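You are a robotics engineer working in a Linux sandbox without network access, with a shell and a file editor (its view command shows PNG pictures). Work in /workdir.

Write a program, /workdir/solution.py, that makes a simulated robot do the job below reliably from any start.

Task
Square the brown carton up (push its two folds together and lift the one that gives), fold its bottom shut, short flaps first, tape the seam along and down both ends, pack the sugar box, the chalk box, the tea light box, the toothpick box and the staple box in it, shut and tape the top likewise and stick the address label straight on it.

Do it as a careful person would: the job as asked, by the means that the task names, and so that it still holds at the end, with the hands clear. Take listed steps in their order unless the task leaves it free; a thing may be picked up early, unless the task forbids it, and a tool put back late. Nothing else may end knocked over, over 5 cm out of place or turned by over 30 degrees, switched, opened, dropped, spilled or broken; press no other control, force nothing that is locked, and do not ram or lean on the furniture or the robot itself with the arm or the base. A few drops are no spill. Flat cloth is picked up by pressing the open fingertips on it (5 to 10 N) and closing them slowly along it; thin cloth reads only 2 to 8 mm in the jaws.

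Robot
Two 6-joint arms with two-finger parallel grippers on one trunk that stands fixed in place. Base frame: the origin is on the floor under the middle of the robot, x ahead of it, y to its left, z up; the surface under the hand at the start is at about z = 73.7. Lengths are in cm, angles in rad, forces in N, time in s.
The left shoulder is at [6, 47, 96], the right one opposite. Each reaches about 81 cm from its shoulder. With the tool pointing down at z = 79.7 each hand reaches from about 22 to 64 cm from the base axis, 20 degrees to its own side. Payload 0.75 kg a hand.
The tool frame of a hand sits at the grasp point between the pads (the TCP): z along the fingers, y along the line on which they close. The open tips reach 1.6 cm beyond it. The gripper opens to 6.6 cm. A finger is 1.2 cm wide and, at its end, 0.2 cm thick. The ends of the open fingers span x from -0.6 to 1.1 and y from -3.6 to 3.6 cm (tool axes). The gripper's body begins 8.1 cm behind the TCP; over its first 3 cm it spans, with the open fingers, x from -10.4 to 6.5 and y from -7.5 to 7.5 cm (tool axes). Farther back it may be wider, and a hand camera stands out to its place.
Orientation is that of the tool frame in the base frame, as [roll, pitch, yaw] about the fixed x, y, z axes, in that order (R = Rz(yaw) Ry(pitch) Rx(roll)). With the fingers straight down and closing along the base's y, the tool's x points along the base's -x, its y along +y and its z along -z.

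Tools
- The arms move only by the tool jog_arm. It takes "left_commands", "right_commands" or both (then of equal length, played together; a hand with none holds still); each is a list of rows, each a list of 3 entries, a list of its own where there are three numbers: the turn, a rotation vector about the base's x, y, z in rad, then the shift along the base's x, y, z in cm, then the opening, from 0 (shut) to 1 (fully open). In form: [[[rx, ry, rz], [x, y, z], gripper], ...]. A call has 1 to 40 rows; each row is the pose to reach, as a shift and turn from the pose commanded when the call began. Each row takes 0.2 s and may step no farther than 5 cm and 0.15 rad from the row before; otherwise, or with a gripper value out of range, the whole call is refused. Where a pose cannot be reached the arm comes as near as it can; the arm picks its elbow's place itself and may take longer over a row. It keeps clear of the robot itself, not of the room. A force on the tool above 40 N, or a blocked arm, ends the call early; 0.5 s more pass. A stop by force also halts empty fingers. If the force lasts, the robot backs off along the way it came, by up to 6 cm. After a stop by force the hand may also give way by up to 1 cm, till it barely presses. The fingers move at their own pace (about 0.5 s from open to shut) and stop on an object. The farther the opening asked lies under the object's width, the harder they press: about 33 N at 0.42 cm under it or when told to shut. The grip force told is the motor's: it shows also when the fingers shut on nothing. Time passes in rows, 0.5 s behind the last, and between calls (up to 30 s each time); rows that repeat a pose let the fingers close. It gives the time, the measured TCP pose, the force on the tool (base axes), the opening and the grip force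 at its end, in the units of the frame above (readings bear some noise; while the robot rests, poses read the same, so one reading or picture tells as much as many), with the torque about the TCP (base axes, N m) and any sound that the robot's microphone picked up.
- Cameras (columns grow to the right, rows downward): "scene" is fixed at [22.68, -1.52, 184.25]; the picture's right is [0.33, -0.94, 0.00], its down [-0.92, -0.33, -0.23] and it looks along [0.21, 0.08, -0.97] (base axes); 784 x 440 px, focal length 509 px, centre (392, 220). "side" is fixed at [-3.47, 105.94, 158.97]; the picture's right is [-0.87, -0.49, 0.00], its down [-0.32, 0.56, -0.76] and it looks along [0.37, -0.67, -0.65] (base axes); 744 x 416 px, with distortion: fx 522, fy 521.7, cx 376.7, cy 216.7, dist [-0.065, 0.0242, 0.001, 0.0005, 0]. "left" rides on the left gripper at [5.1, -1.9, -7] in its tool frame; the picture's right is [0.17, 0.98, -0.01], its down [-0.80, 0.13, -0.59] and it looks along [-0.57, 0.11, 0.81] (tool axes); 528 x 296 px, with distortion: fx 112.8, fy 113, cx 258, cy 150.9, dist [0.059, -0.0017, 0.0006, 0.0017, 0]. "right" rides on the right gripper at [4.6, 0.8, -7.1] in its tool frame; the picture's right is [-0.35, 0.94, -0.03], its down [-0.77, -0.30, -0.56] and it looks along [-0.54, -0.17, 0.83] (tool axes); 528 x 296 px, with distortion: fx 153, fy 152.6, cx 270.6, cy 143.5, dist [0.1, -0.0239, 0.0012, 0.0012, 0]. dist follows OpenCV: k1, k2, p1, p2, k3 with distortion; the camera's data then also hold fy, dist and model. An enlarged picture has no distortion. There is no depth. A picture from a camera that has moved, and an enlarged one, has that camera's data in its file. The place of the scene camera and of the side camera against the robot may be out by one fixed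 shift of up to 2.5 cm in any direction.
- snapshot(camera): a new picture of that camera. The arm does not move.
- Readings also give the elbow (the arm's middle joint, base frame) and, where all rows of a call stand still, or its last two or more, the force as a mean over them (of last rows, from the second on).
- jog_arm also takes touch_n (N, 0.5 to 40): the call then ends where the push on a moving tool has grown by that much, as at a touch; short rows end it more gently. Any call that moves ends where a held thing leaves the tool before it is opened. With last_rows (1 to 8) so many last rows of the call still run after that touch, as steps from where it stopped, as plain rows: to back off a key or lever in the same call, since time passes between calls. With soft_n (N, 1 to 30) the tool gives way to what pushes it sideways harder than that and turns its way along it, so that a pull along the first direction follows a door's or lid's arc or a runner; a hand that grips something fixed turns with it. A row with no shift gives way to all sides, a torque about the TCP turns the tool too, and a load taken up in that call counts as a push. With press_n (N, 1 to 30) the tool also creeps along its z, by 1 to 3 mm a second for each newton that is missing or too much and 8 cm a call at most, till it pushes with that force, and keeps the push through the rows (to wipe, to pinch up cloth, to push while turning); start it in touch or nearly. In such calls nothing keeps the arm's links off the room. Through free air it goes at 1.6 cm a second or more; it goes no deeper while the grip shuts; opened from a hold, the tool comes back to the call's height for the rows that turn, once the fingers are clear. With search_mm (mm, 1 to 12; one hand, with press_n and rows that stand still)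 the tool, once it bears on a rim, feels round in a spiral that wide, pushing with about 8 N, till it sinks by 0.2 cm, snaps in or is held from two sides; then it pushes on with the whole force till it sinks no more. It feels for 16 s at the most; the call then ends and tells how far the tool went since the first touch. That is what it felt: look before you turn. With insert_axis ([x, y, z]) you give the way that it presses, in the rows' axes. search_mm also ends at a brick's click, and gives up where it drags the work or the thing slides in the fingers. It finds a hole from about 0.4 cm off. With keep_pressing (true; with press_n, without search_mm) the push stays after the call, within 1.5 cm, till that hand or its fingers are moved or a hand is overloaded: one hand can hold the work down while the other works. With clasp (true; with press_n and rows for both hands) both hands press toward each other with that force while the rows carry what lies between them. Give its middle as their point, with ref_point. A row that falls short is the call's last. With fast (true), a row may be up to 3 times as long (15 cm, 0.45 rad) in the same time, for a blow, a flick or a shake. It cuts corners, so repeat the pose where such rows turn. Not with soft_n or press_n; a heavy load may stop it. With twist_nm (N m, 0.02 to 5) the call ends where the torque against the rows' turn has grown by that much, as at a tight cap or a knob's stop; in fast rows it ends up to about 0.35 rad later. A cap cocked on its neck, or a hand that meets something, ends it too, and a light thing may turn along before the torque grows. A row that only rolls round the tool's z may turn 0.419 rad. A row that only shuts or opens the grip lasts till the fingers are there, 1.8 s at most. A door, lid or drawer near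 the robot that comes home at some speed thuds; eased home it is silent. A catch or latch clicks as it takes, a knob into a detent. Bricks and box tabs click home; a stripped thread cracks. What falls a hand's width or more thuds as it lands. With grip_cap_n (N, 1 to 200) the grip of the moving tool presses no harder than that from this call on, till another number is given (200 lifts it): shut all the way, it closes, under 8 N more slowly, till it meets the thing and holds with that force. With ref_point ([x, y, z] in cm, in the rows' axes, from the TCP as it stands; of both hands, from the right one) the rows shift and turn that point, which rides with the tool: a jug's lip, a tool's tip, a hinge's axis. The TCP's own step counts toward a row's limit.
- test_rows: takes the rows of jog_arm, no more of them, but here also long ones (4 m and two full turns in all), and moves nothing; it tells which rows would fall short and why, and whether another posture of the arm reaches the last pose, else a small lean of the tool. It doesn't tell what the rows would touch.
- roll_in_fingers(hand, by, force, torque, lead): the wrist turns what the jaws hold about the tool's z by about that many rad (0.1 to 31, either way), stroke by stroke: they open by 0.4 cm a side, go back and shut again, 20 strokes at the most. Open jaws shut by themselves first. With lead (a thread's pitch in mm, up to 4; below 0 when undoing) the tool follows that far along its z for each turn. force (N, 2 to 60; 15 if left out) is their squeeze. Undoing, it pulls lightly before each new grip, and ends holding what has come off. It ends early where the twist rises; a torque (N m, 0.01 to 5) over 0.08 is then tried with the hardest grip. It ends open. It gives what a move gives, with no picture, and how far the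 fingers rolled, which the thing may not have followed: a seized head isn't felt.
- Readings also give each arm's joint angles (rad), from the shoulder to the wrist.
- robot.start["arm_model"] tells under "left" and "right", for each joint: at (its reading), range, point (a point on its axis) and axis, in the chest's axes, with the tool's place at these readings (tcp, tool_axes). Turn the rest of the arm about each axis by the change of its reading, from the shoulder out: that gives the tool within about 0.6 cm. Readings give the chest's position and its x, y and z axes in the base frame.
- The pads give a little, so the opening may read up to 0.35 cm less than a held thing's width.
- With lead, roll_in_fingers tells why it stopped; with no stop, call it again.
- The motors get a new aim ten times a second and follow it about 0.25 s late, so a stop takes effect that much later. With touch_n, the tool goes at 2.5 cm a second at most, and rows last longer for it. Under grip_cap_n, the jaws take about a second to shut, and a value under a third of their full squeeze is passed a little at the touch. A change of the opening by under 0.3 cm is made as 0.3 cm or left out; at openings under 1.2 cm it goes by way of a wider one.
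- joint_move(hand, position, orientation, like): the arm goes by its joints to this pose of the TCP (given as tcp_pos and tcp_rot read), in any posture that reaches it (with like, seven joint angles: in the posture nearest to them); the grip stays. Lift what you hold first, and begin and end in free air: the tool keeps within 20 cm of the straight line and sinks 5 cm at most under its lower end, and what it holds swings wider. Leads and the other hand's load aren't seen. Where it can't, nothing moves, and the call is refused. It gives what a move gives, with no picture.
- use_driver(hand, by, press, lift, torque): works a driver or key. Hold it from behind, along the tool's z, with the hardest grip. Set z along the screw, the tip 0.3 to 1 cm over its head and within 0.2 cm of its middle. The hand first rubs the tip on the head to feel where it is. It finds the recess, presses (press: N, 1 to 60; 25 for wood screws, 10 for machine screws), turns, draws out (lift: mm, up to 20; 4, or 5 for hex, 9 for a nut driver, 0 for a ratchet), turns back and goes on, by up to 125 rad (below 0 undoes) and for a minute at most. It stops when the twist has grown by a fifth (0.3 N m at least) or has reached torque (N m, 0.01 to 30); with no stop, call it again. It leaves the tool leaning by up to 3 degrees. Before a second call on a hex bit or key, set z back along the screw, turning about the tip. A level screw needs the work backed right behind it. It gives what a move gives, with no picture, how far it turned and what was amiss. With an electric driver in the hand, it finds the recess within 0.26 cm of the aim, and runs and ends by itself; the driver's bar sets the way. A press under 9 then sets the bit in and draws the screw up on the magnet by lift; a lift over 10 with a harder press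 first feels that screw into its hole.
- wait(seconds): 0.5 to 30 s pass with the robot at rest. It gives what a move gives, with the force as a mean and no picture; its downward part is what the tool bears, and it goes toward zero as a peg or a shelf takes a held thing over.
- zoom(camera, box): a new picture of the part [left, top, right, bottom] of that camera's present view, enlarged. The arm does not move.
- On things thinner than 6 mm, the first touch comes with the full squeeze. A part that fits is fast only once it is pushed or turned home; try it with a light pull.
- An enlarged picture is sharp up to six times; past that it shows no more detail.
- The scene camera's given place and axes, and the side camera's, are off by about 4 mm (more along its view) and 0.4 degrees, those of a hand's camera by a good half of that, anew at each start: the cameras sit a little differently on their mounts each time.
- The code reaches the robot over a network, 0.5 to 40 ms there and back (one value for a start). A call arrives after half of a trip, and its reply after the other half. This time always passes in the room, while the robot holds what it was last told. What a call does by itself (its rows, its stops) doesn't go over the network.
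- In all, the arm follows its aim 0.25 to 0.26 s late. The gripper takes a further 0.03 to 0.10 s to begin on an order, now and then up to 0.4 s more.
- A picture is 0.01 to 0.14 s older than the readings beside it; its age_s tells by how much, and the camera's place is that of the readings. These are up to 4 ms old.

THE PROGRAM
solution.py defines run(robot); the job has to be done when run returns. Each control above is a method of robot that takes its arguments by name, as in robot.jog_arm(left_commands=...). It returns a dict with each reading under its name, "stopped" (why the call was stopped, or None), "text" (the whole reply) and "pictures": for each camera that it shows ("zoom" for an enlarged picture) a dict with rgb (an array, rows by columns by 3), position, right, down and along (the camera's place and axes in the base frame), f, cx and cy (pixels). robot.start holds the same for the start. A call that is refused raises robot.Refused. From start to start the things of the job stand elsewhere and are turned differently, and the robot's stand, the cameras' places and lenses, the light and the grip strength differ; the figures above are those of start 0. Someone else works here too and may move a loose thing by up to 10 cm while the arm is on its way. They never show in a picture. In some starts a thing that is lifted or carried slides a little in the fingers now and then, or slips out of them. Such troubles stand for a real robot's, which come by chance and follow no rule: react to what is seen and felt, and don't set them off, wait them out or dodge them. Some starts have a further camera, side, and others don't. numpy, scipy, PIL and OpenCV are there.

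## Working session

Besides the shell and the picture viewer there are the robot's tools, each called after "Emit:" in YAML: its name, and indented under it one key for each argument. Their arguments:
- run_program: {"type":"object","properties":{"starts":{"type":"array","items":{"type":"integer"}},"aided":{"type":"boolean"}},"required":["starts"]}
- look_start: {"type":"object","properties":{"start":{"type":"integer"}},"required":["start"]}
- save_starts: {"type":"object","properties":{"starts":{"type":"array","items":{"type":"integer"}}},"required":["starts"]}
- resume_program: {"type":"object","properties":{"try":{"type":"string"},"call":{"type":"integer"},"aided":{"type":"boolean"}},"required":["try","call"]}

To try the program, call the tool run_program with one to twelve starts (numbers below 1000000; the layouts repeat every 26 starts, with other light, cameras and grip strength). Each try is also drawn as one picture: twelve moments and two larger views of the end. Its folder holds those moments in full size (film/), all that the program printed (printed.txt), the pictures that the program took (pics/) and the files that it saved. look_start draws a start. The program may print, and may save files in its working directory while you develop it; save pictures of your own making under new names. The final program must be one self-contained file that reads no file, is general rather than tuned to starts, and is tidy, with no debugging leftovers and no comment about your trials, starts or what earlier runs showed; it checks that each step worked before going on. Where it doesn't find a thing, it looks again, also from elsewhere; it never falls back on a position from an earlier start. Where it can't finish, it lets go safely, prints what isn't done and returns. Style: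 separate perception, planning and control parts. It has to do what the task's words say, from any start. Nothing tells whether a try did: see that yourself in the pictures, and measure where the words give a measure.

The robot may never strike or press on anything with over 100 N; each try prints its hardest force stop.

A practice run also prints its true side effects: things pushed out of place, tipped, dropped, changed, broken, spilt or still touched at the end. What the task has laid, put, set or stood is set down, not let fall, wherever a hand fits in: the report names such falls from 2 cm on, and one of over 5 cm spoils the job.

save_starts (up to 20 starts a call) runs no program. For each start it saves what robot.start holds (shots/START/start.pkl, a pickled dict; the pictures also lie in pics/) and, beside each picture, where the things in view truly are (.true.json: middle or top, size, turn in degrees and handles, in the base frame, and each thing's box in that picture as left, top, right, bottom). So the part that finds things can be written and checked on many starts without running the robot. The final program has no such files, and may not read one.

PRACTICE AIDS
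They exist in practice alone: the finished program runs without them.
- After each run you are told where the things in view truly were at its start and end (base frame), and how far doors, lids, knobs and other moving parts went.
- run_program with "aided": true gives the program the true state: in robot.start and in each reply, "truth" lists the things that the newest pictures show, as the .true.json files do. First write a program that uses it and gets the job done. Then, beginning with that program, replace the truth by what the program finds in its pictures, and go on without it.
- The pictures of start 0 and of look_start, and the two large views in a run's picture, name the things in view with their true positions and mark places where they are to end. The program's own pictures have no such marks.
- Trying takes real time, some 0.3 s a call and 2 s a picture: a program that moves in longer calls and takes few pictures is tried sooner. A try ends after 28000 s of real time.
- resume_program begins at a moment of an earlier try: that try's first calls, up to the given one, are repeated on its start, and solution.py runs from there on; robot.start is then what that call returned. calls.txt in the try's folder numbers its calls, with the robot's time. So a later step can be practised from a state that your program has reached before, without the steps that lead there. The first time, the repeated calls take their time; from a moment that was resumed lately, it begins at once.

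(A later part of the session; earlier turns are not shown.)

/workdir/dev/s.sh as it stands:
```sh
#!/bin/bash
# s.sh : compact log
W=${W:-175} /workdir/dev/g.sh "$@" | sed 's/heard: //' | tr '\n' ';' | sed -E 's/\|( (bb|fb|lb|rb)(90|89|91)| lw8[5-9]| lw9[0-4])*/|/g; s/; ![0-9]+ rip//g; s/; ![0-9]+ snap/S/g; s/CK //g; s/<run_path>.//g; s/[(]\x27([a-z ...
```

Emit:
run_program:
  starts: [21,8,3,10,19,13]
  aided: true

```text
start 21: the program ran to its end; ended at 729 s after 339 calls; force stops 0; side effects: none; picture: runs/114_start21/film.png
truly, at the start (base frame, cm): sugar box middle [49.1, 11.1, 75.7], turned 82.0 degrees; brown carton inside top [45.0, -10.9, 81.7], turned -111.0 degrees; chalk box middle [58.6, 3.4, 75.0], turned -129.0 degrees; tea light box middle [44.2, 25.7, 75.6], turned 10.0 degrees; toothpick box middle [32.6, -6.5, 75.6], turned 31.0 degrees; staple box middle [53.4, 20.5, 75.2], turned -2.0 degrees; address label middle [36.5, -62.9, 81.4], turned -123.0 degrees; brown carton back bottom flap middle [35.4, -23.3, 75.0], turned to 0.0 degrees (shut 90.0, open 0.0); brown carton back wall middle [43.7, -26.5, 75.0], turned to 178.0 degrees (shut 90.0, open 0.0); brown carton left bottom flap middle [42.3, -6.6, 74.7], turned to 0.0 degrees (shut 90.0, open 0.0); brown carton front bottom flap middle [40.8, -9.3, 74.0], turned to 0.0 degrees (shut 90.0, open 0.0); brown carton left wall middle [50.2, -9.7, 74.7], turned to 2.0 degrees (shut 90.0, open 0.0); brown carton back top flap middle [51.9, -29.7, 75.0], turned to 0.0 degrees (shut 90.0, open 0.0); red tape gun middle [38.6, -46.0, 76.8], turned 31.0 degrees; brown carton front top flap middle [57.4, -15.7, 74.0], turned to 0.0 degrees (shut 90.0, open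 0.0); brown carton left top flap middle [58.1, -12.8, 74.7], turned to 0.0 degrees (shut 90.0, open 0.0)
truly, at the end (base frame, cm): brown carton middle [47.9, -29.9, 86.5], turned -11.0 degrees; sugar box middle [53.6, 32.4, 75.7], turned 134.0 degrees; brown carton inside top [49.3, -22.4, 91.0], turned -11.0 degrees; chalk box middle [48.4, 42.5, 75.0], turned -6.0 degrees; tea light box middle [44.2, 25.7, 75.6], turned 10.0 degrees; toothpick box middle [37.6, 34.8, 75.6], turned -111.0 degrees; staple box middle [53.4, 20.5, 75.2], turned -2.0 degrees; address label middle [36.5, -62.9, 81.4], turned -123.0 degrees; label feeder middle [38.7, -64.3, 77.6], turned -123.0 degrees
truly, parts that move: brown carton back bottom flap turns from 90 (shut) to 0 (open) degrees: 0 at the start, -0.8 to 90.3 on the way, 90.3 at the end; brown carton back wall turns from 90 (shut) to 0 (open) degrees: 178 at the start, 45 to 178 on the way, 92.5 at the end; brown carton left bottom flap turns from 90 (shut) to 0 (open) degrees: 0 at the start, -13.8 to 126.4 on the way, 90 at the end; brown carton front bottom flap turns from 90 (shut) to 0 (open) degrees: 0 at the start, -1.5 to 90.3 on the way, 90.2 at the end; brown carton left wall turns from 90 (shut) to 0 (open) degrees: 2 at the start, 2 to 135 on the way, 87.5 at the end; brown carton back top flap turns from 90 (shut) to 0 (open) degrees: 0 at the start, 0 to 3.3 on the way, 0.7 at the end; brown carton front top flap turns from 90 (shut) to 0 (open) degrees: 0 at the start, -1.1 to 0.9 on the way, 0.5 at the end; brown carton left top flap turns from 90 (shut) to 0 (open) degrees: 0 at the start, 0 to 0 on the way, -0 at the end

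start 8: the program ran to its end; ended at 1381 s after 661 calls; force stops 0; side effects: none; picture: runs/114_start8/film.png
truly, at the start (base frame, cm): brown carton middle [35.6, 12.9, 73.4], turned -95.0 degrees; sugar box middle [36.2, 35.0, 75.0], turned 71.0 degrees; brown carton inside top [31.1, 13.2, 81.0], turned -95.0 degrees; chalk box middle [64.1, 14.6, 74.3], turned -6.0 degrees; tea light box middle [54.4, 24.1, 74.9], turned -22.0 degrees; toothpick box middle [67.4, 27.3, 74.9], turned 80.0 degrees; staple box middle [48.9, 48.4, 74.5], turned 83.0 degrees; address label middle [35.0, -40.8, 80.7], turned -79.0 degrees; brown carton back bottom flap middle [25.5, -1.4, 74.3], turned to 0.0 degrees (shut 90.0, open 0.0); brown carton back wall middle [34.4, -2.1, 74.3], turned to 178.0 degrees (shut 90.0, open 0.0); brown carton front bottom flap middle [26.7, 13.6, 73.4], turned to 0.0 degrees (shut 90.0, open 0.0); brown carton back top flap middle [43.3, -2.8, 74.3], turned to 0.0 degrees (shut 90.0, open 0.0); brown carton left bottom flap middle [27.3, 16.5, 74.0], turned to 0.0 degrees (shut 90.0, open 0.0); brown carton left wall middle [35.8, 15.9, 74.0], turned to 2.0 degrees (shut 90.0, open 0.0); brown carton front top flap middle [44.4, 12.2, 73.4], turned to 0.0 degrees (shut 90.0, open 0.0); brown carton left top flap middle [44.3, 15.2, 74.0], turned to 0.0 degrees (shut 90.0, open 0.0)
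truly, at the end (base frame, cm): brown carton middle [41.2, 5.3, 78.4], turned -49.0 degrees; sugar box middle [34.9, -0.4, 75.3], turned 41.0 degrees; brown carton inside top [35.4, 0.2, 74.0], turned -49.0 degrees; chalk box middle [34.4, -0.4, 78.2], turned -139.0 degrees; tea light box middle [38.9, -5.3, 75.6], turned -139.0 degrees; toothpick box middle [29.7, 5.5, 75.6], turned -137.0 degrees; staple box middle [36.6, 0.7, 80.6], turned -139.0 degrees; address label middle [35.0, -40.8, 80.7], turned -79.0 degrees; brown carton left top flap middle [31.2, 5.3, 83.8], turned to 78.8 degrees (shut 90.0, open 0.0); brown carton front top flap middle [41.3, 5.3, 87.3], turned to -1.3 degrees (shut 90.0, open 0.0); brown carton left wall middle [28.6, 8.0, 78.4], turned to 87.5 degrees (shut 90.0, open 0.0); brown carton left bottom flap middle [31.2, 5.3, 73.7], turned to 89.7 degrees (shut 90.0, open 0.0); brown carton front bottom flap middle [38.3, 2.7, 73.4], turned to 90.0 degrees (shut 90.0, open 0.0); brown carton back top flap middle [27.6, -7.4, 85.5], turned to -57.6 degrees (shut 90.0, open 0.0); brown carton right top flap middle [40.1, -5.4, 83.9], turned to 78.3 degrees (shut 90.0, open 0.0); brown carton back wall middle [30.0, -5.3, 78.4], turned to 92.5 degrees (shut 90.0, open 0.0)
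truly, parts that move: brown carton back bottom flap turns from 90 (shut) to 0 (open) degrees: 0 at the start, -0.3 to 90.3 on the way, 90 at the end; brown carton back wall turns from 90 (shut) to 0 (open) degrees: 178 at the start, 45 to 178 on the way, 92.5 at the end; brown carton front bottom flap turns from 90 (shut) to 0 (open) degrees: 0 at the start, -0.2 to 90.3 on the way, 90 at the end; brown carton back top flap turns from 90 (shut) to 0 (open) degrees: 0 at the start, -97.7 to 1.4 on the way, -57.6 at the end; brown carton left bottom flap turns from 90 (shut) to 0 (open) degrees: 0 at the start, -13.3 to 125.6 on the way, 89.7 at the end; brown carton left wall turns from 90 (shut) to 0 (open) degrees: 2 at the start, 2 to 135 on the way, 87.5 at the end; brown carton front top flap turns from 90 (shut) to 0 (open) degrees: 0 at the start, -5.1 to 1.1 on the way, -1.3 at the end; brown carton left top flap turns from 90 (shut) to 0 (open) degrees: 0 at the start, -12.6 to 130.6 on the way, 78.8 at the end

start 3: the program ran to its end; ended at 678 s after 316 calls; force stops 3, the hardest at 42 N; side effects: tape gun on the floor; picture: runs/114_start3/film.png
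truly, at the start (base frame, cm): brown carton middle [39.0, 9.3, 74.0], turned -56.0 degrees; sugar box middle [34.4, 45.6, 75.7], turned -15.0 degrees; brown carton inside top [35.3, 6.8, 81.7], turned -56.0 degrees; chalk box middle [34.4, 27.1, 75.0], turned -79.0 degrees; tea light box middle [50.9, 36.8, 75.6], turned -113.0 degrees; toothpick box middle [47.9, 48.5, 75.6], turned -28.0 degrees; staple box middle [62.4, 36.9, 75.2], turned -117.0 degrees; address label middle [58.9, -36.9, 81.4], turned -78.0 degrees; brown carton front bottom flap middle [31.6, 4.4, 74.0], turned to 0.0 degrees (shut 90.0, open 0.0); brown carton back bottom flap middle [40.0, -8.1, 75.0], turned to 0.0 degrees (shut 90.0, open 0.0); brown carton left bottom flap middle [30.3, 7.1, 74.7], turned to 0.0 degrees (shut 90.0, open 0.0); brown carton back wall middle [47.4, -3.1, 75.0], turned to 178.0 degrees (shut 90.0, open 0.0); brown carton left wall middle [37.3, 11.8, 74.7], turned to 2.0 degrees (shut 90.0, open 0.0); brown carton front top flap middle [46.4, 14.3, 74.0], turned to 0.0 degrees (shut 90.0, open 0.0); brown carton back top flap middle [54.7, 1.9, 75.0], turned to 0.0 degrees (shut 90.0, open 0.0); brown carton left top flap middle [44.3, 16.6, 74.7], turned to 0.0 degrees (shut 90.0, open 0.0)
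truly, at the end (base frame, cm): brown carton middle [30.5, -4.5, 86.5], turned -45.0 degrees; sugar box middle [34.4, 45.6, 75.7], turned -15.0 degrees; brown carton inside top [35.9, 1.0, 91.0], turned -45.0 degrees; chalk box middle [42.7, 30.4, 75.0], turned -78.0 degrees; tea light box middle [50.9, 36.8, 75.6], turned -113.0 degrees; toothpick box middle [47.9, 48.5, 75.6], turned -28.0 degrees; staple box middle [62.4, 36.9, 75.2], turned -117.0 degrees; address label middle [44.5, -58.0, 81.4], turned 167.0 degrees
truly, parts that move: brown carton front bottom flap turns from 90 (shut) to 0 (open) degrees: 0 at the start, -0.5 to 90.3 on the way, 53 at the end; brown carton back bottom flap turns from 90 (shut) to 0 (open) degrees: 0 at the start, -1.3 to 90 on the way, 53 at the end; brown carton left bottom flap turns from 90 (shut) to 0 (open) degrees: 0 at the start, -14.8 to 121.9 on the way, 88.7 at the end; brown carton back wall turns from 90 (shut) to 0 (open) degrees: 178 at the start, 45 to 178 on the way, 92.4 at the end; brown carton left wall turns from 90 (shut) to 0 (open) degrees: 2 at the start, 2 to 135 on the way, 87.6 at the end; brown carton front top flap turns from 90 (shut) to 0 (open) degrees: 0 at the start, -0.2 to 1.2 on the way, 1.1 at the end; brown carton back top flap turns from 90 (shut) to 0 (open) degrees: 0 at the start, 0 to 1 on the way, 1 at the end; brown carton left top flap turns from 90 (shut) to 0 (open) degrees: 0 at the start, -0.6 to 0.2 on the way, -0.3 at the end

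start 10: the program ran to its end; ended at 558 s after 261 calls; force stops 1, the hardest at 40 N; side effects: tape gun is still touched; picture: runs/114_start10/film.png
truly, at the start (base frame, cm): sugar box middle [36.9, 30.0, 76.4], turned -107.0 degrees; brown carton inside top [43.5, 12.5, 82.4], turned -78.0 degrees; chalk box middle [58.0, 42.5, 75.7], turned -176.0 degrees; tea light box middle [46.8, 38.6, 76.3], turned -143.0 degrees; toothpick box middle [67.6, 36.5, 76.3], turned -102.0 degrees; staple box middle [66.6, 16.0, 75.9], turned 57.0 degrees; address label middle [47.5, -38.3, 82.1], turned -78.0 degrees; brown carton back bottom flap middle [42.3, -3.0, 75.7], turned to 0.0 degrees (shut 90.0, open 0.0); brown carton left bottom flap middle [38.9, 14.7, 75.4], turned to 0.0 degrees (shut 90.0, open 0.0); brown carton left wall middle [47.2, 16.4, 75.4], turned to 2.0 degrees (shut 90.0, open 0.0); brown carton front bottom flap middle [39.2, 11.6, 74.8], turned to 0.0 degrees (shut 90.0, open 0.0); brown carton back wall middle [51.0, -1.2, 75.7], turned to 178.0 degrees (shut 90.0, open 0.0); brown carton left top flap middle [55.5, 18.2, 75.4], turned to 0.0 degrees (shut 90.0, open 0.0); brown carton front top flap middle [56.5, 15.3, 74.8], turned to 0.0 degrees (shut 90.0, open 0.0); brown carton back top flap middle [59.7, 0.7, 75.7], turned to 0.0 degrees (shut 90.0, open 0.0)
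truly, at the end (base frame, cm): brown carton middle [42.2, -16.0, 87.2], turned -43.0 degrees; sugar box middle [35.0, 38.7, 76.4], turned 75.0 degrees; brown carton inside top [47.4, -10.4, 91.7], turned -43.0 degrees; chalk box middle [58.0, 42.5, 75.7], turned -176.0 degrees; tea light box middle [47.2, 42.5, 76.3], turned 114.0 degrees; toothpick box middle [67.6, 36.5, 76.3], turned -102.0 degrees; staple box middle [66.6, 16.0, 75.9], turned 57.0 degrees; address label middle [47.5, -38.3, 82.1], turned -78.0 degrees; red tape gun middle [68.7, -28.7, 77.5], turned -7.0 degrees; brown carton right top flap middle [55.4, -17.9, 78.8], turned to 0.0 degrees (shut 90.0, open 0.0); label feeder middle [50.1, -37.8, 78.3], turned -78.0 degrees; brown carton right wall middle [55.5, -17.9, 87.2], turned to 87.4 degrees (shut 90.0, open 0.0); brown carton right bottom flap middle [52.8, -15.2, 91.9], turned to 90.0 degrees (shut 90.0, open 0.0); brown carton front top flap middle [42.2, -16.0, 78.4], turned to -0.1 degrees (shut 90.0, open 0.0); brown carton back top flap middle [53.2, -5.2, 78.4], turned to 0.1 degrees (shut 90.0, open 0.0); brown carton back wall middle [53.2, -5.2, 87.2], turned to 92.6 degrees (shut 90.0, open 0.0)
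truly, parts that move: brown carton back bottom flap turns from 90 (shut) to 0 (open) degrees: 0 at the start, -1.5 to 90.3 on the way, 90.3 at the end; brown carton left bottom flap turns from 90 (shut) to 0 (open) degrees: 0 at the start, -13.4 to 124.9 on the way, 90 at the end; brown carton left wall turns from 90 (shut) to 0 (open) degrees: 2 at the start, 2 to 135 on the way, 87.4 at the end; brown carton front bottom flap turns from 90 (shut) to 0 (open) degrees: 0 at the start, -1.5 to 90.3 on the way, 90.2 at the end; brown carton back wall turns from 90 (shut) to 0 (open) degrees: 178 at the start, 45 to 178 on the way, 92.6 at the end; brown carton left top flap turns from 90 (shut) to 0 (open) degrees: 0 at the start, 0 to 0 on the way, -0 at the end; brown carton front top flap turns from 90 (shut) to 0 (open) degrees: 0 at the start, -1.5 to 1 on the way, -0.1 at the end; brown carton back top flap turns from 90 (shut) to 0 (open) degrees: 0 at the start, 0 to 3 on the way, 0.1 at the end

start 19: the program ran to its end; ended at 1364 s after 625 calls; force stops 1, the hardest at 40 N; side effects: none; picture: runs/114_start19/film.png
truly, at the start (base frame, cm): brown carton middle [40.2, 15.2, 75.0], turned -78.0 degrees; sugar box middle [34.8, 46.0, 76.6], turned 119.0 degrees; brown carton inside top [35.8, 14.2, 82.7], turned -78.0 degrees; chalk box middle [47.5, 35.4, 75.9], turned 5.0 degrees; tea light box middle [24.8, 46.2, 76.5], turned -142.0 degrees; toothpick box middle [22.1, 31.8, 76.5], turned -83.0 degrees; staple box middle [36.4, 29.0, 76.1], turned -114.0 degrees; address label middle [49.9, -34.1, 82.3], turned -86.0 degrees; brown carton back bottom flap middle [34.7, -1.3, 75.9], turned to 0.0 degrees (shut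 90.0, open 0.0); brown carton front bottom flap middle [31.5, 13.3, 75.0], turned to 0.0 degrees (shut 90.0, open 0.0); brown carton left bottom flap middle [31.2, 16.3, 75.6], turned to 0.0 degrees (shut 90.0, open 0.0); brown carton back wall middle [43.4, 0.5, 75.9], turned to 178.0 degrees (shut 90.0, open 0.0); brown carton left wall middle [39.5, 18.1, 75.6], turned to 2.0 degrees (shut 90.0, open 0.0); brown carton back top flap middle [52.0, 2.4, 75.9], turned to 0.0 degrees (shut 90.0, open 0.0); brown carton front top flap middle [48.9, 17.1, 75.0], turned to 0.0 degrees (shut 90.0, open 0.0); brown carton left top flap middle [47.9, 19.9, 75.6], turned to 0.0 degrees (shut 90.0, open 0.0)
truly, at the end (base frame, cm): brown carton middle [42.0, 6.1, 80.1], turned -49.0 degrees; sugar box middle [35.9, 0.3, 77.0], turned 40.0 degrees; brown carton inside top [36.1, 1.1, 75.6], turned -49.0 degrees; chalk box middle [37.3, 1.6, 79.9], turned -140.0 degrees; tea light box middle [39.6, -4.6, 77.2], turned 42.0 degrees; toothpick box middle [29.6, 5.2, 77.2], turned 47.0 degrees; staple box middle [38.4, 2.6, 82.3], turned -140.0 degrees; address label middle [49.9, -34.1, 82.3], turned -85.0 degrees; brown carton left top flap middle [32.0, 6.1, 85.3], turned to 81.8 degrees (shut 90.0, open 0.0); brown carton front top flap middle [42.0, 6.1, 88.9], turned to -1.4 degrees (shut 90.0, open 0.0); brown carton left wall middle [29.4, 8.9, 80.1], turned to 87.5 degrees (shut 90.0, open 0.0); brown carton left bottom flap middle [32.0, 6.1, 75.4], turned to 89.7 degrees (shut 90.0, open 0.0); brown carton front bottom flap middle [39.1, 3.6, 75.0], turned to 90.0 degrees (shut 90.0, open 0.0); brown carton right top flap middle [40.7, -4.5, 85.4], turned to 80.2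 degrees (shut 90.0, open 0.0); brown carton back top flap middle [28.2, -6.6, 87.0], turned to -59.8 degrees (shut 90.0, open 0.0); brown carton back wall middle [30.7, -4.4, 80.1], turned to 92.5 degrees (shut 90.0, open 0.0)
truly, parts that move: brown carton back bottom flap turns from 90 (shut) to 0 (open) degrees: 0 at the start, -0.4 to 90.3 on the way, 90.1 at the end; brown carton front bottom flap turns from 90 (shut) to 0 (open) degrees: 0 at the start, 0 to 90.3 on the way, 90 at the end; brown carton left bottom flap turns from 90 (shut) to 0 (open) degrees: 0 at the start, -14.1 to 123.9 on the way, 89.7 at the end; brown carton back wall turns from 90 (shut) to 0 (open) degrees: 178 at the start, 45 to 178 on the way, 92.5 at the end; brown carton left wall turns from 90 (shut) to 0 (open) degrees: 2 at the start, 2 to 135 on the way, 87.5 at the end; brown carton back top flap turns from 90 (shut) to 0 (open) degrees: 0 at the start, -101.3 to 1.5 on the way, -59.8 at the end; brown carton front top flap turns from 90 (shut) to 0 (open) degrees: 0 at the start, -4.6 to 0.5 on the way, -1.4 at the end; brown carton left top flap turns from 90 (shut) to 0 (open) degrees: 0 at the start, -13.3 to 135.6 on the way, 81.8 at the end

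start 13: the program ran to its end; ended at 1162 s after 557 calls; force stops 0; side effects: none; picture: runs/114_start13/film.png
truly, at the start (base frame, cm): brown carton middle [45.8, 6.3, 74.5], turned -92.0 degrees; sugar box middle [59.3, 35.3, 76.1], turned -153.0 degrees; brown carton inside top [41.4, 6.4, 82.1], turned -92.0 degrees; chalk box middle [45.0, 36.5, 75.4], turned -11.0 degrees; tea light box middle [64.6, 24.2, 76.0], turned -24.0 degrees; toothpick box middle [44.9, 26.9, 76.0], turned 89.0 degrees; staple box middle [40.8, 43.7, 75.6], turned -166.0 degrees; address label middle [42.9, -43.7, 81.8], turned -92.0 degrees; brown carton back bottom flap middle [36.3, -8.4, 75.4], turned to 0.0 degrees (shut 90.0, open 0.0); brown carton right bottom flap middle [36.6, -11.4, 74.7], turned to -0.0 degrees (shut 90.0, open 0.0); brown carton front bottom flap middle [36.9, 6.6, 74.5], turned to 0.0 degrees (shut 90.0, open 0.0); brown carton left bottom flap middle [37.4, 9.6, 75.1], turned to 0.0 degrees (shut 90.0, open 0.0); brown carton left wall middle [45.9, 9.3, 75.1], turned to 2.0 degrees (shut 90.0, open 0.0); brown carton back wall middle [45.2, -8.7, 75.4], turned to 178.0 degrees (shut 90.0, open 0.0); brown carton right wall middle [45.1, -11.8, 74.7], turned to 2.0 degrees (shut 90.0, open 0.0); brown carton left top flap middle [54.4, 8.9, 75.1], turned to 0.0 degrees (shut 90.0, open 0.0)
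truly, at the end (base frame, cm): brown carton middle [42.3, 4.0, 79.5], turned -52.0 degrees; sugar box middle [35.9, -1.2, 76.6], turned 38.0 degrees; brown carton inside top [36.3, -0.8, 75.1], turned -52.0 degrees; chalk box middle [36.3, -1.1, 79.5], turned -141.0 degrees; tea light box middle [39.1, -6.7, 76.7], turned -147.0 degrees; toothpick box middle [30.9, 4.7, 76.7], turned 41.0 degrees; staple box middle [37.5, -0.2, 81.9], turned 38.0 degrees; address label middle [42.9, -43.7, 81.8], turned -92.0 degrees
truly, parts that move: brown carton back bottom flap turns from 90 (shut) to 0 (open) degrees: 0 at the start, -1 to 90.3 on the way, 90 at the end; brown carton right bottom flap turns from 90 (shut) to 0 (open) degrees: -0 at the start, -13.8 to 135.3 on the way, 89.7 at the end; brown carton front bottom flap turns from 90 (shut) to 0 (open) degrees: 0 at the start, -1.5 to 90.3 on the way, 90 at the end; brown carton left bottom flap turns from 90 (shut) to 0 (open) degrees: 0 at the start, -12.7 to 127.9 on the way, 89.7 at the end; brown carton left wall turns from 90 (shut) to 0 (open) degrees: 2 at the start, 2 to 135 on the way, 87.4 at the end; brown carton back wall turns from 90 (shut) to 0 (open) degrees: 178 at the start, 45 to 178 on the way, 92.6 at the end; brown carton right wall turns from 90 (shut) to 0 (open) degrees: 2 at the start, 2 to 135 on the way, 87.4 at the end; brown carton left top flap turns from 90 (shut) to 0 (open) degrees: 0 at the start, -12.9 to 126.2 on the way, 88.8 at the end
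```

```bash
cd /workdir && dev/s.sh; cat dev/g.sh dev/c.sh
```

```text
runs/114_start10;calibrate 65;w 35.6;w 33.6; fit#120 [0.4 -3.3] 0 [2] | ;square_up 120;MOVED#133 brown carton [51.3 -0.6 74.8] [31.2 -4.7 87.2];[-1 74 -1 79] ;[46 85 57 85] ;shut_bottom 169;r-RR;-rRRR, rip;-----RRR; held#240 [3.8 0 -0.5] rel99 G[4.8 0.2 -0.9] rel99 tw0 ca0;r-R_-rS; !260 stopped in row 1 (right hand): the force on the tool passed its limit at 40 N (the reading;FAIL [steps tape_bottom put_gun lay_gun go move play] Halt: stopped in row 1 (right hand
runs/114_start13;calibrate 69;w 36.0;w 34.0; fit#130 [0.3 -3.7] 1 [2] | ;square_up 130;MOVED#134 brown carton [46.8 -2.6 74.5] [27.2 -0.3 86.9];[-2 70 0 67] ;[51 85 57 85] ;shut_bottom 179;r-_--R;-rRRR;r-RRR;r-_--RS;tape_bottom 269;SLID#325 toothpick box [0.6 -0.4 0.2];MOVED#346 tea light box [64.6 24.2 76] [65 26.4 76];MOVED#347 tea light box [65 26.4 76] [65.6 29.2 76];SLID#378 tea light box [0.5 -0.3 0.2];SLID#406 sugar box [0.5 -0.1 0.2];SLID#430 chalk box [0.6 -0.1 0.3];SLID#452 staple box [0.5 -0.1 0.3];fill 458;[-2 67 -57 75] ;[52 85 49 85] ;shut_top 496; held#520 [3.6 0 2.6] rel136 G[3.7 -0.1 2.3] rel136 tw0 ca-0; !524 stopped in row 3 (right hand): the held thing left the tool; the commanded pose is now the rip, snap;-r;Trying again: stopped in row 3 (right hand): the held thing left the tool.;Trying again: the tape gun is out of reach.;FAIL [steps tape_top persist tape_seam take_gun lift_gun first] Halt: the tape gun is out
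runs/114_start19;calibrate 68;w 36.1;w 34.2; fit#114 [0.1 -3.3] -0 [1] | ;square_up 114;[2 71 -2 84] ;[52 85 57 85] ;shut_bottom 163;r-RR;-r-RRR;-----RRR; held#236 [3.7 0 -0.2] rel108 G[4.4 0.3 -0.4] rel108 tw0 ca0;r-_-r_--;Trying again: the tape did not stick.S; fit#260 [-0.1 -3.1] 5 [-4 19 0 20 0] err -0.3 -0.0 -0 | ; !286 stopped in row 6 (right hand): the force on the tool passed its limit at 40 N (the reading;Trying again: stopped in row 6 (right hand): the force on the tool passed its limit at 40 N (the readings are from after the stop).;r-_--R;-rRRR;r-RRR; held#368 [4.2 0 -0.2] rel102 G[5 0.4 -0.4] rel102 tw2 ca-1;r-RRS;tape_bottom 389;SLID#445 toothpick box [1.3 0.6 0.5];SLID#476 tea light box [0.7 -0 0.4];SLID#505 sugar box [0.6 0 0.4]; fit#519 [0.5 -0] -0 [3 4 0 -12 0] err -0.8 -0.1 1 | ;SLID#528 chalk box [0.7 -0.1 0.2]; fit#541 [0.1 0] 0 [3 5 0 -15 0] err -1.0 -0.1 1 | ;SLID#550 staple box [0.6 0 0.2];fill 558;[2 81 -65 70] ; !572 left hand out of reach, approached as far as the arm can: row 34 (row 34: joint 4 at its end (1 is at the shoulder); short by 1.2 cm and 0.035 rad) [-0.74, -0.07, 2.74, ; !574 left hand out of reach, approached as far as the arm can: row 2 (row 2: joint 4 at its end (1 is at the shoulder); short by 0.8 cm and 0.017 rad) [-0.74, -0.09, 2.73, -3; !576 left hand out of reach, approached as far as the arm can: row 2 (row 2: joint 4 at its end (1 is at the shoulder); short by 0.7 cm and 0.017 rad) [-0.74, -0.1, 2.73, -3.;Trying again: an arm could not get to its place.;[2 80 -65 70] ; !596 left hand out of reach, approached as far as the arm can: row 34 (row 34: joint 4 at its end (1 is at the shoulder); short by 1.1 cm and 0.035 rad) [-0.73, -0.12, 2.73, ; !598 left hand out of reach, approached as far as the arm can: row 2 (row 2: joint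 4 at its end (1 is at the shoulder); short by 0.7 cm and 0.017 rad) [-0.74, -0.13, 2.73, -3; !600 left hand out of reach, approached as far as the arm can: row 2 (row 2: joint 4 at its end (1 is at the shoulder); short by 0.6 cm and 0.017 rad) [-0.74, -0.13, 2.74, -3;Trying again: an arm could not get to its place.;[2 80 -65 70] ; !620 left hand out of reach, approached as far as the arm can: row 34 (row 34: joint 4 at its end (1 is at the shoulder); short by 1.2 cm and 0.035 rad) [-0.73, -0.13, 2.73, ; !622 left hand out of reach, approached as far as the arm can: row 2 (row 2: joint 4 at its end (1 is at the shoulder); short by 0.9 cm and 0.017 rad) [-0.74, -0.13, 2.73, -3; !624 left hand out of reach, approached as far as the arm can: row 2 (row 2: joint 4 at its end (1 is at the shoulder); short by 0.7 cm and 0.017 rad) [-0.74, -0.14, 2.73, -3;FAIL [steps shut_top fold_flaps persist attempt fold_long_flaps travel] Halt: an arm cou
runs/114_start21;calibrate 64;SLID#83 toothpick box [-0.7 0.4 -0.1];MOVED#89 chalk box [58.6 3.4 75] [52.8 8.2 75];w 36.0;w 33.8; fit#149 [0.2 -2.1] 0 [1] | ;square_up 149;MOVED#163 brown carton [48.9 -13.9 74] [31.5 -4.7 86.5];[0 73 -2 63] ;[64 85 52 85] ;shut_bottom 199;r-_----_-;Trying again: the tape did not stick.S; fit#244 [0.3 2.7] -4 [-2 13 0 1 0] err -0.1 0.1 -0 | ;-r_----R;-r-RRR;------RRR; held#315 [3.7 0 -0.5] rel98 G[4.9 -0.1 -0.5] rel98 tw0 ca0;r-_-r_-;Trying again: the tape did not stick.;MOVED#329 brown carton [44.3 -20.8 86.5] [47.9 -29.9 86.5]S; fit#337 [-5.2 -6.9] 38 [-2 -9 0 -9 0] err -0.3 0.4 -1 | ; fit#339 [-5.2 -6.9] 38 [-2 -12 0 -12 0] err -0.3 0.4 -1 | ;FAIL [steps tape_bottom persist tape_seam slide_carton both <lambda>] Halt: the left hand 
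runs/114_start3;calibrate 65;MOVED#68 chalk box [34.4 27.1 75] [42.7 30.4 75];Trying again: the chalk box is not between the fingers.;w 36.2; !101 stopped in row 4 (left hand): the force on the tool passed its limit at 41 N (the readings;Trying again: stopped in row 4 (left hand): the force on the tool passed its limit at 41 N (the readings are from after the stop).;w 36.2;w 36.2;Trying again: the fold did not come up.;w 36.1; !164 stopped in row 4 (left hand): the force on the tool passed its limit at 42 N (the readings;Trying again: stopped in row 4 (left hand): the force on the tool passed its limit at 42 N (the readings are from after the stop).;w 36.1;w 33.7; fit#219 [0.1 -2.8] -0 [2] | ;square_up 219;[1 68 -2 65] ;[52 85 51 85] ;shut_bottom 268;Trying again: the tape gun's handle was missed.; !286 stopped in row 11 (right hand): the force on the tool passed its limit at 40 N (the readin; !289 stopped in row 19 (right hand): the held thing left the tool; the commanded pose is now th thud, thud;Trying again: stopped in row 19 (right hand): the held thing left the tool.;FAIL [steps tape_bottom persist tape_seam take_gun lift_gun first] Halt: the tape gun is 
runs/114_start8;calibrate 67;w 35.8;w 33.9; fit#112 [0.4 -2.6] 1 [3] | ;square_up 112;[0 61 1 66] ;[51 85 55 85] ;shut_bottom 161;r-_--r_-;Trying again: the tape did not stick.S; fit#209 [0.6 2.5] -2 [-3 1 0 7 0] err -0.3 0.6 -1 | ;r-_---R;-rRRR;-rRRR; held#277 [3.7 0 -0.1] rel108 G[5 0.1 -0.5] rel108 tw1 ca1;r-_--RS;tape_bottom 300;Trying again: the toothpick box cannot be gripped where it lies now.;Trying again: the toothpick box cannot be gripped where it lies now.;Trying again: the toothpick box is not between the fingers.;MOVED#443 toothpick box [69.7 27 74.9] [62 28.6 74.9]; fit#487 [-0 1.8] 0 [2 -2 -1 0 -1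] err -0.3 0.3 -1 | ; fit#515 [-0.1 -2] -1 [2 -2 -1 0 0] err -0.3 0.3 -1 | ;fill 589;[-2 68 -57 74] ; !604 left hand out of reach, approached as far as the arm can: row 12 (row 12: joint 4 at its end (1 is at the shoulder); short by 2.9 cm and 0.122 rad) [-0.86, -0.02, 2.69, ; !606 left hand out of reach, approached as far as the arm can: row 3 (row 3: joint 4 at its end (1 is at the shoulder); short by 1.2 cm and 0.07 rad) [-0.9, -0.01, 2.7, 3.06,; !608 left hand out of reach, approached as far as the arm can: row 2 (row 2: joint 4 at its end (1 is at the shoulder); short by 0.5 cm and 0.035 rad) [-0.91, -0.02, 2.7, 3.0;Trying again: an arm could not get to its place.;[-2 70 -57 76] ; !630 left hand out of reach, approached as far as the arm can: row 12 (row 12: joint 4 at its end (1 is at the shoulder); short by 1.8 cm and 0.087 rad) [-0.89, -0.0, 2.7, 3.; !632 left hand out of reach, approached as far as the arm can: row 2 (row 2: joint 4 at its end (1 is at the shoulder); short by 0.8 cm and 0.052 rad) [-0.92, -0.01, 2.7, 3.0; !634 left hand out of reach, approached as far as the arm can: row 2 (row 2: joint 4 at its end (1 is at the shoulder); short by 0.4 cm and 0.035 rad) [-0.92, -0.02, 2.7, 3.0;Trying again: an arm could not get to its place.;[-2 67 -57 77] ; !656 left hand out of reach, approached as far as the arm can: row 12 (row 12: joint 4 at its end (1 is at the shoulder); short by 1.8 cm and 0.087 rad) [-0.88, -0.01, 2.7, 3; !658 left hand out of reach, approached as far as the arm can: row 2 (row 2: joint 4 at its end (1 is at the shoulder); short by 0.8 cm and 0.052 rad) [-0.92, -0.02, 2.7, 3.0; !660 left hand out of reach, approached as far as the arm can: row 2 (row 2: joint 4 at its end (1 is at the shoulder); short by 0.4 cm and 0.035 rad) [-0.92, -0.02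, 2.7, 3.0;FAIL [steps shut_top fold_flaps persist attempt fold_long_flaps travel] Halt: an arm cou;
#!/bin/bash
# g.sh [-a] [from [to]] : logs of the last run(s), -a with the calls
cd /workdir; n=${R:-$(ls runs | tail -1 | cut -c1-3)}; a=0; [ "$1" = -a ] && { a=1; shift; }
for d in runs/$n*; do echo $d; awk -v a=$a -v f=${1:-0} -v t=${2:-99999} '/^#/{n=substr($1,2)+0; if(!a) next} n>=f&&n<=t' $d/log.txt | sed -E 's/\[ +/[/g; s/ +\]/]/g; s/\. / /g; s/\.\]/]/g; s/  +/ /g' | cut -c1-${W:-230}; done
#!/bin/bash
# c.sh run from to : calls, short
R=$1 W=${W:-260} /workdir/dev/g.sh -a $2 $3 | tail -n +2 | sed -E 's/( (bb|fb|lb|rb)(90|89|91))//g; s/ lw(8[6-9]|9[0-4])//; s/approached as far as the arm can: //; s/; the commanded pose is now the measured pose//; s/ \(1 is at the shoulder\)//; s/([ [])-?0\.?([] ])/\10\2/g; s/([ [-])0\./\1./g'
```

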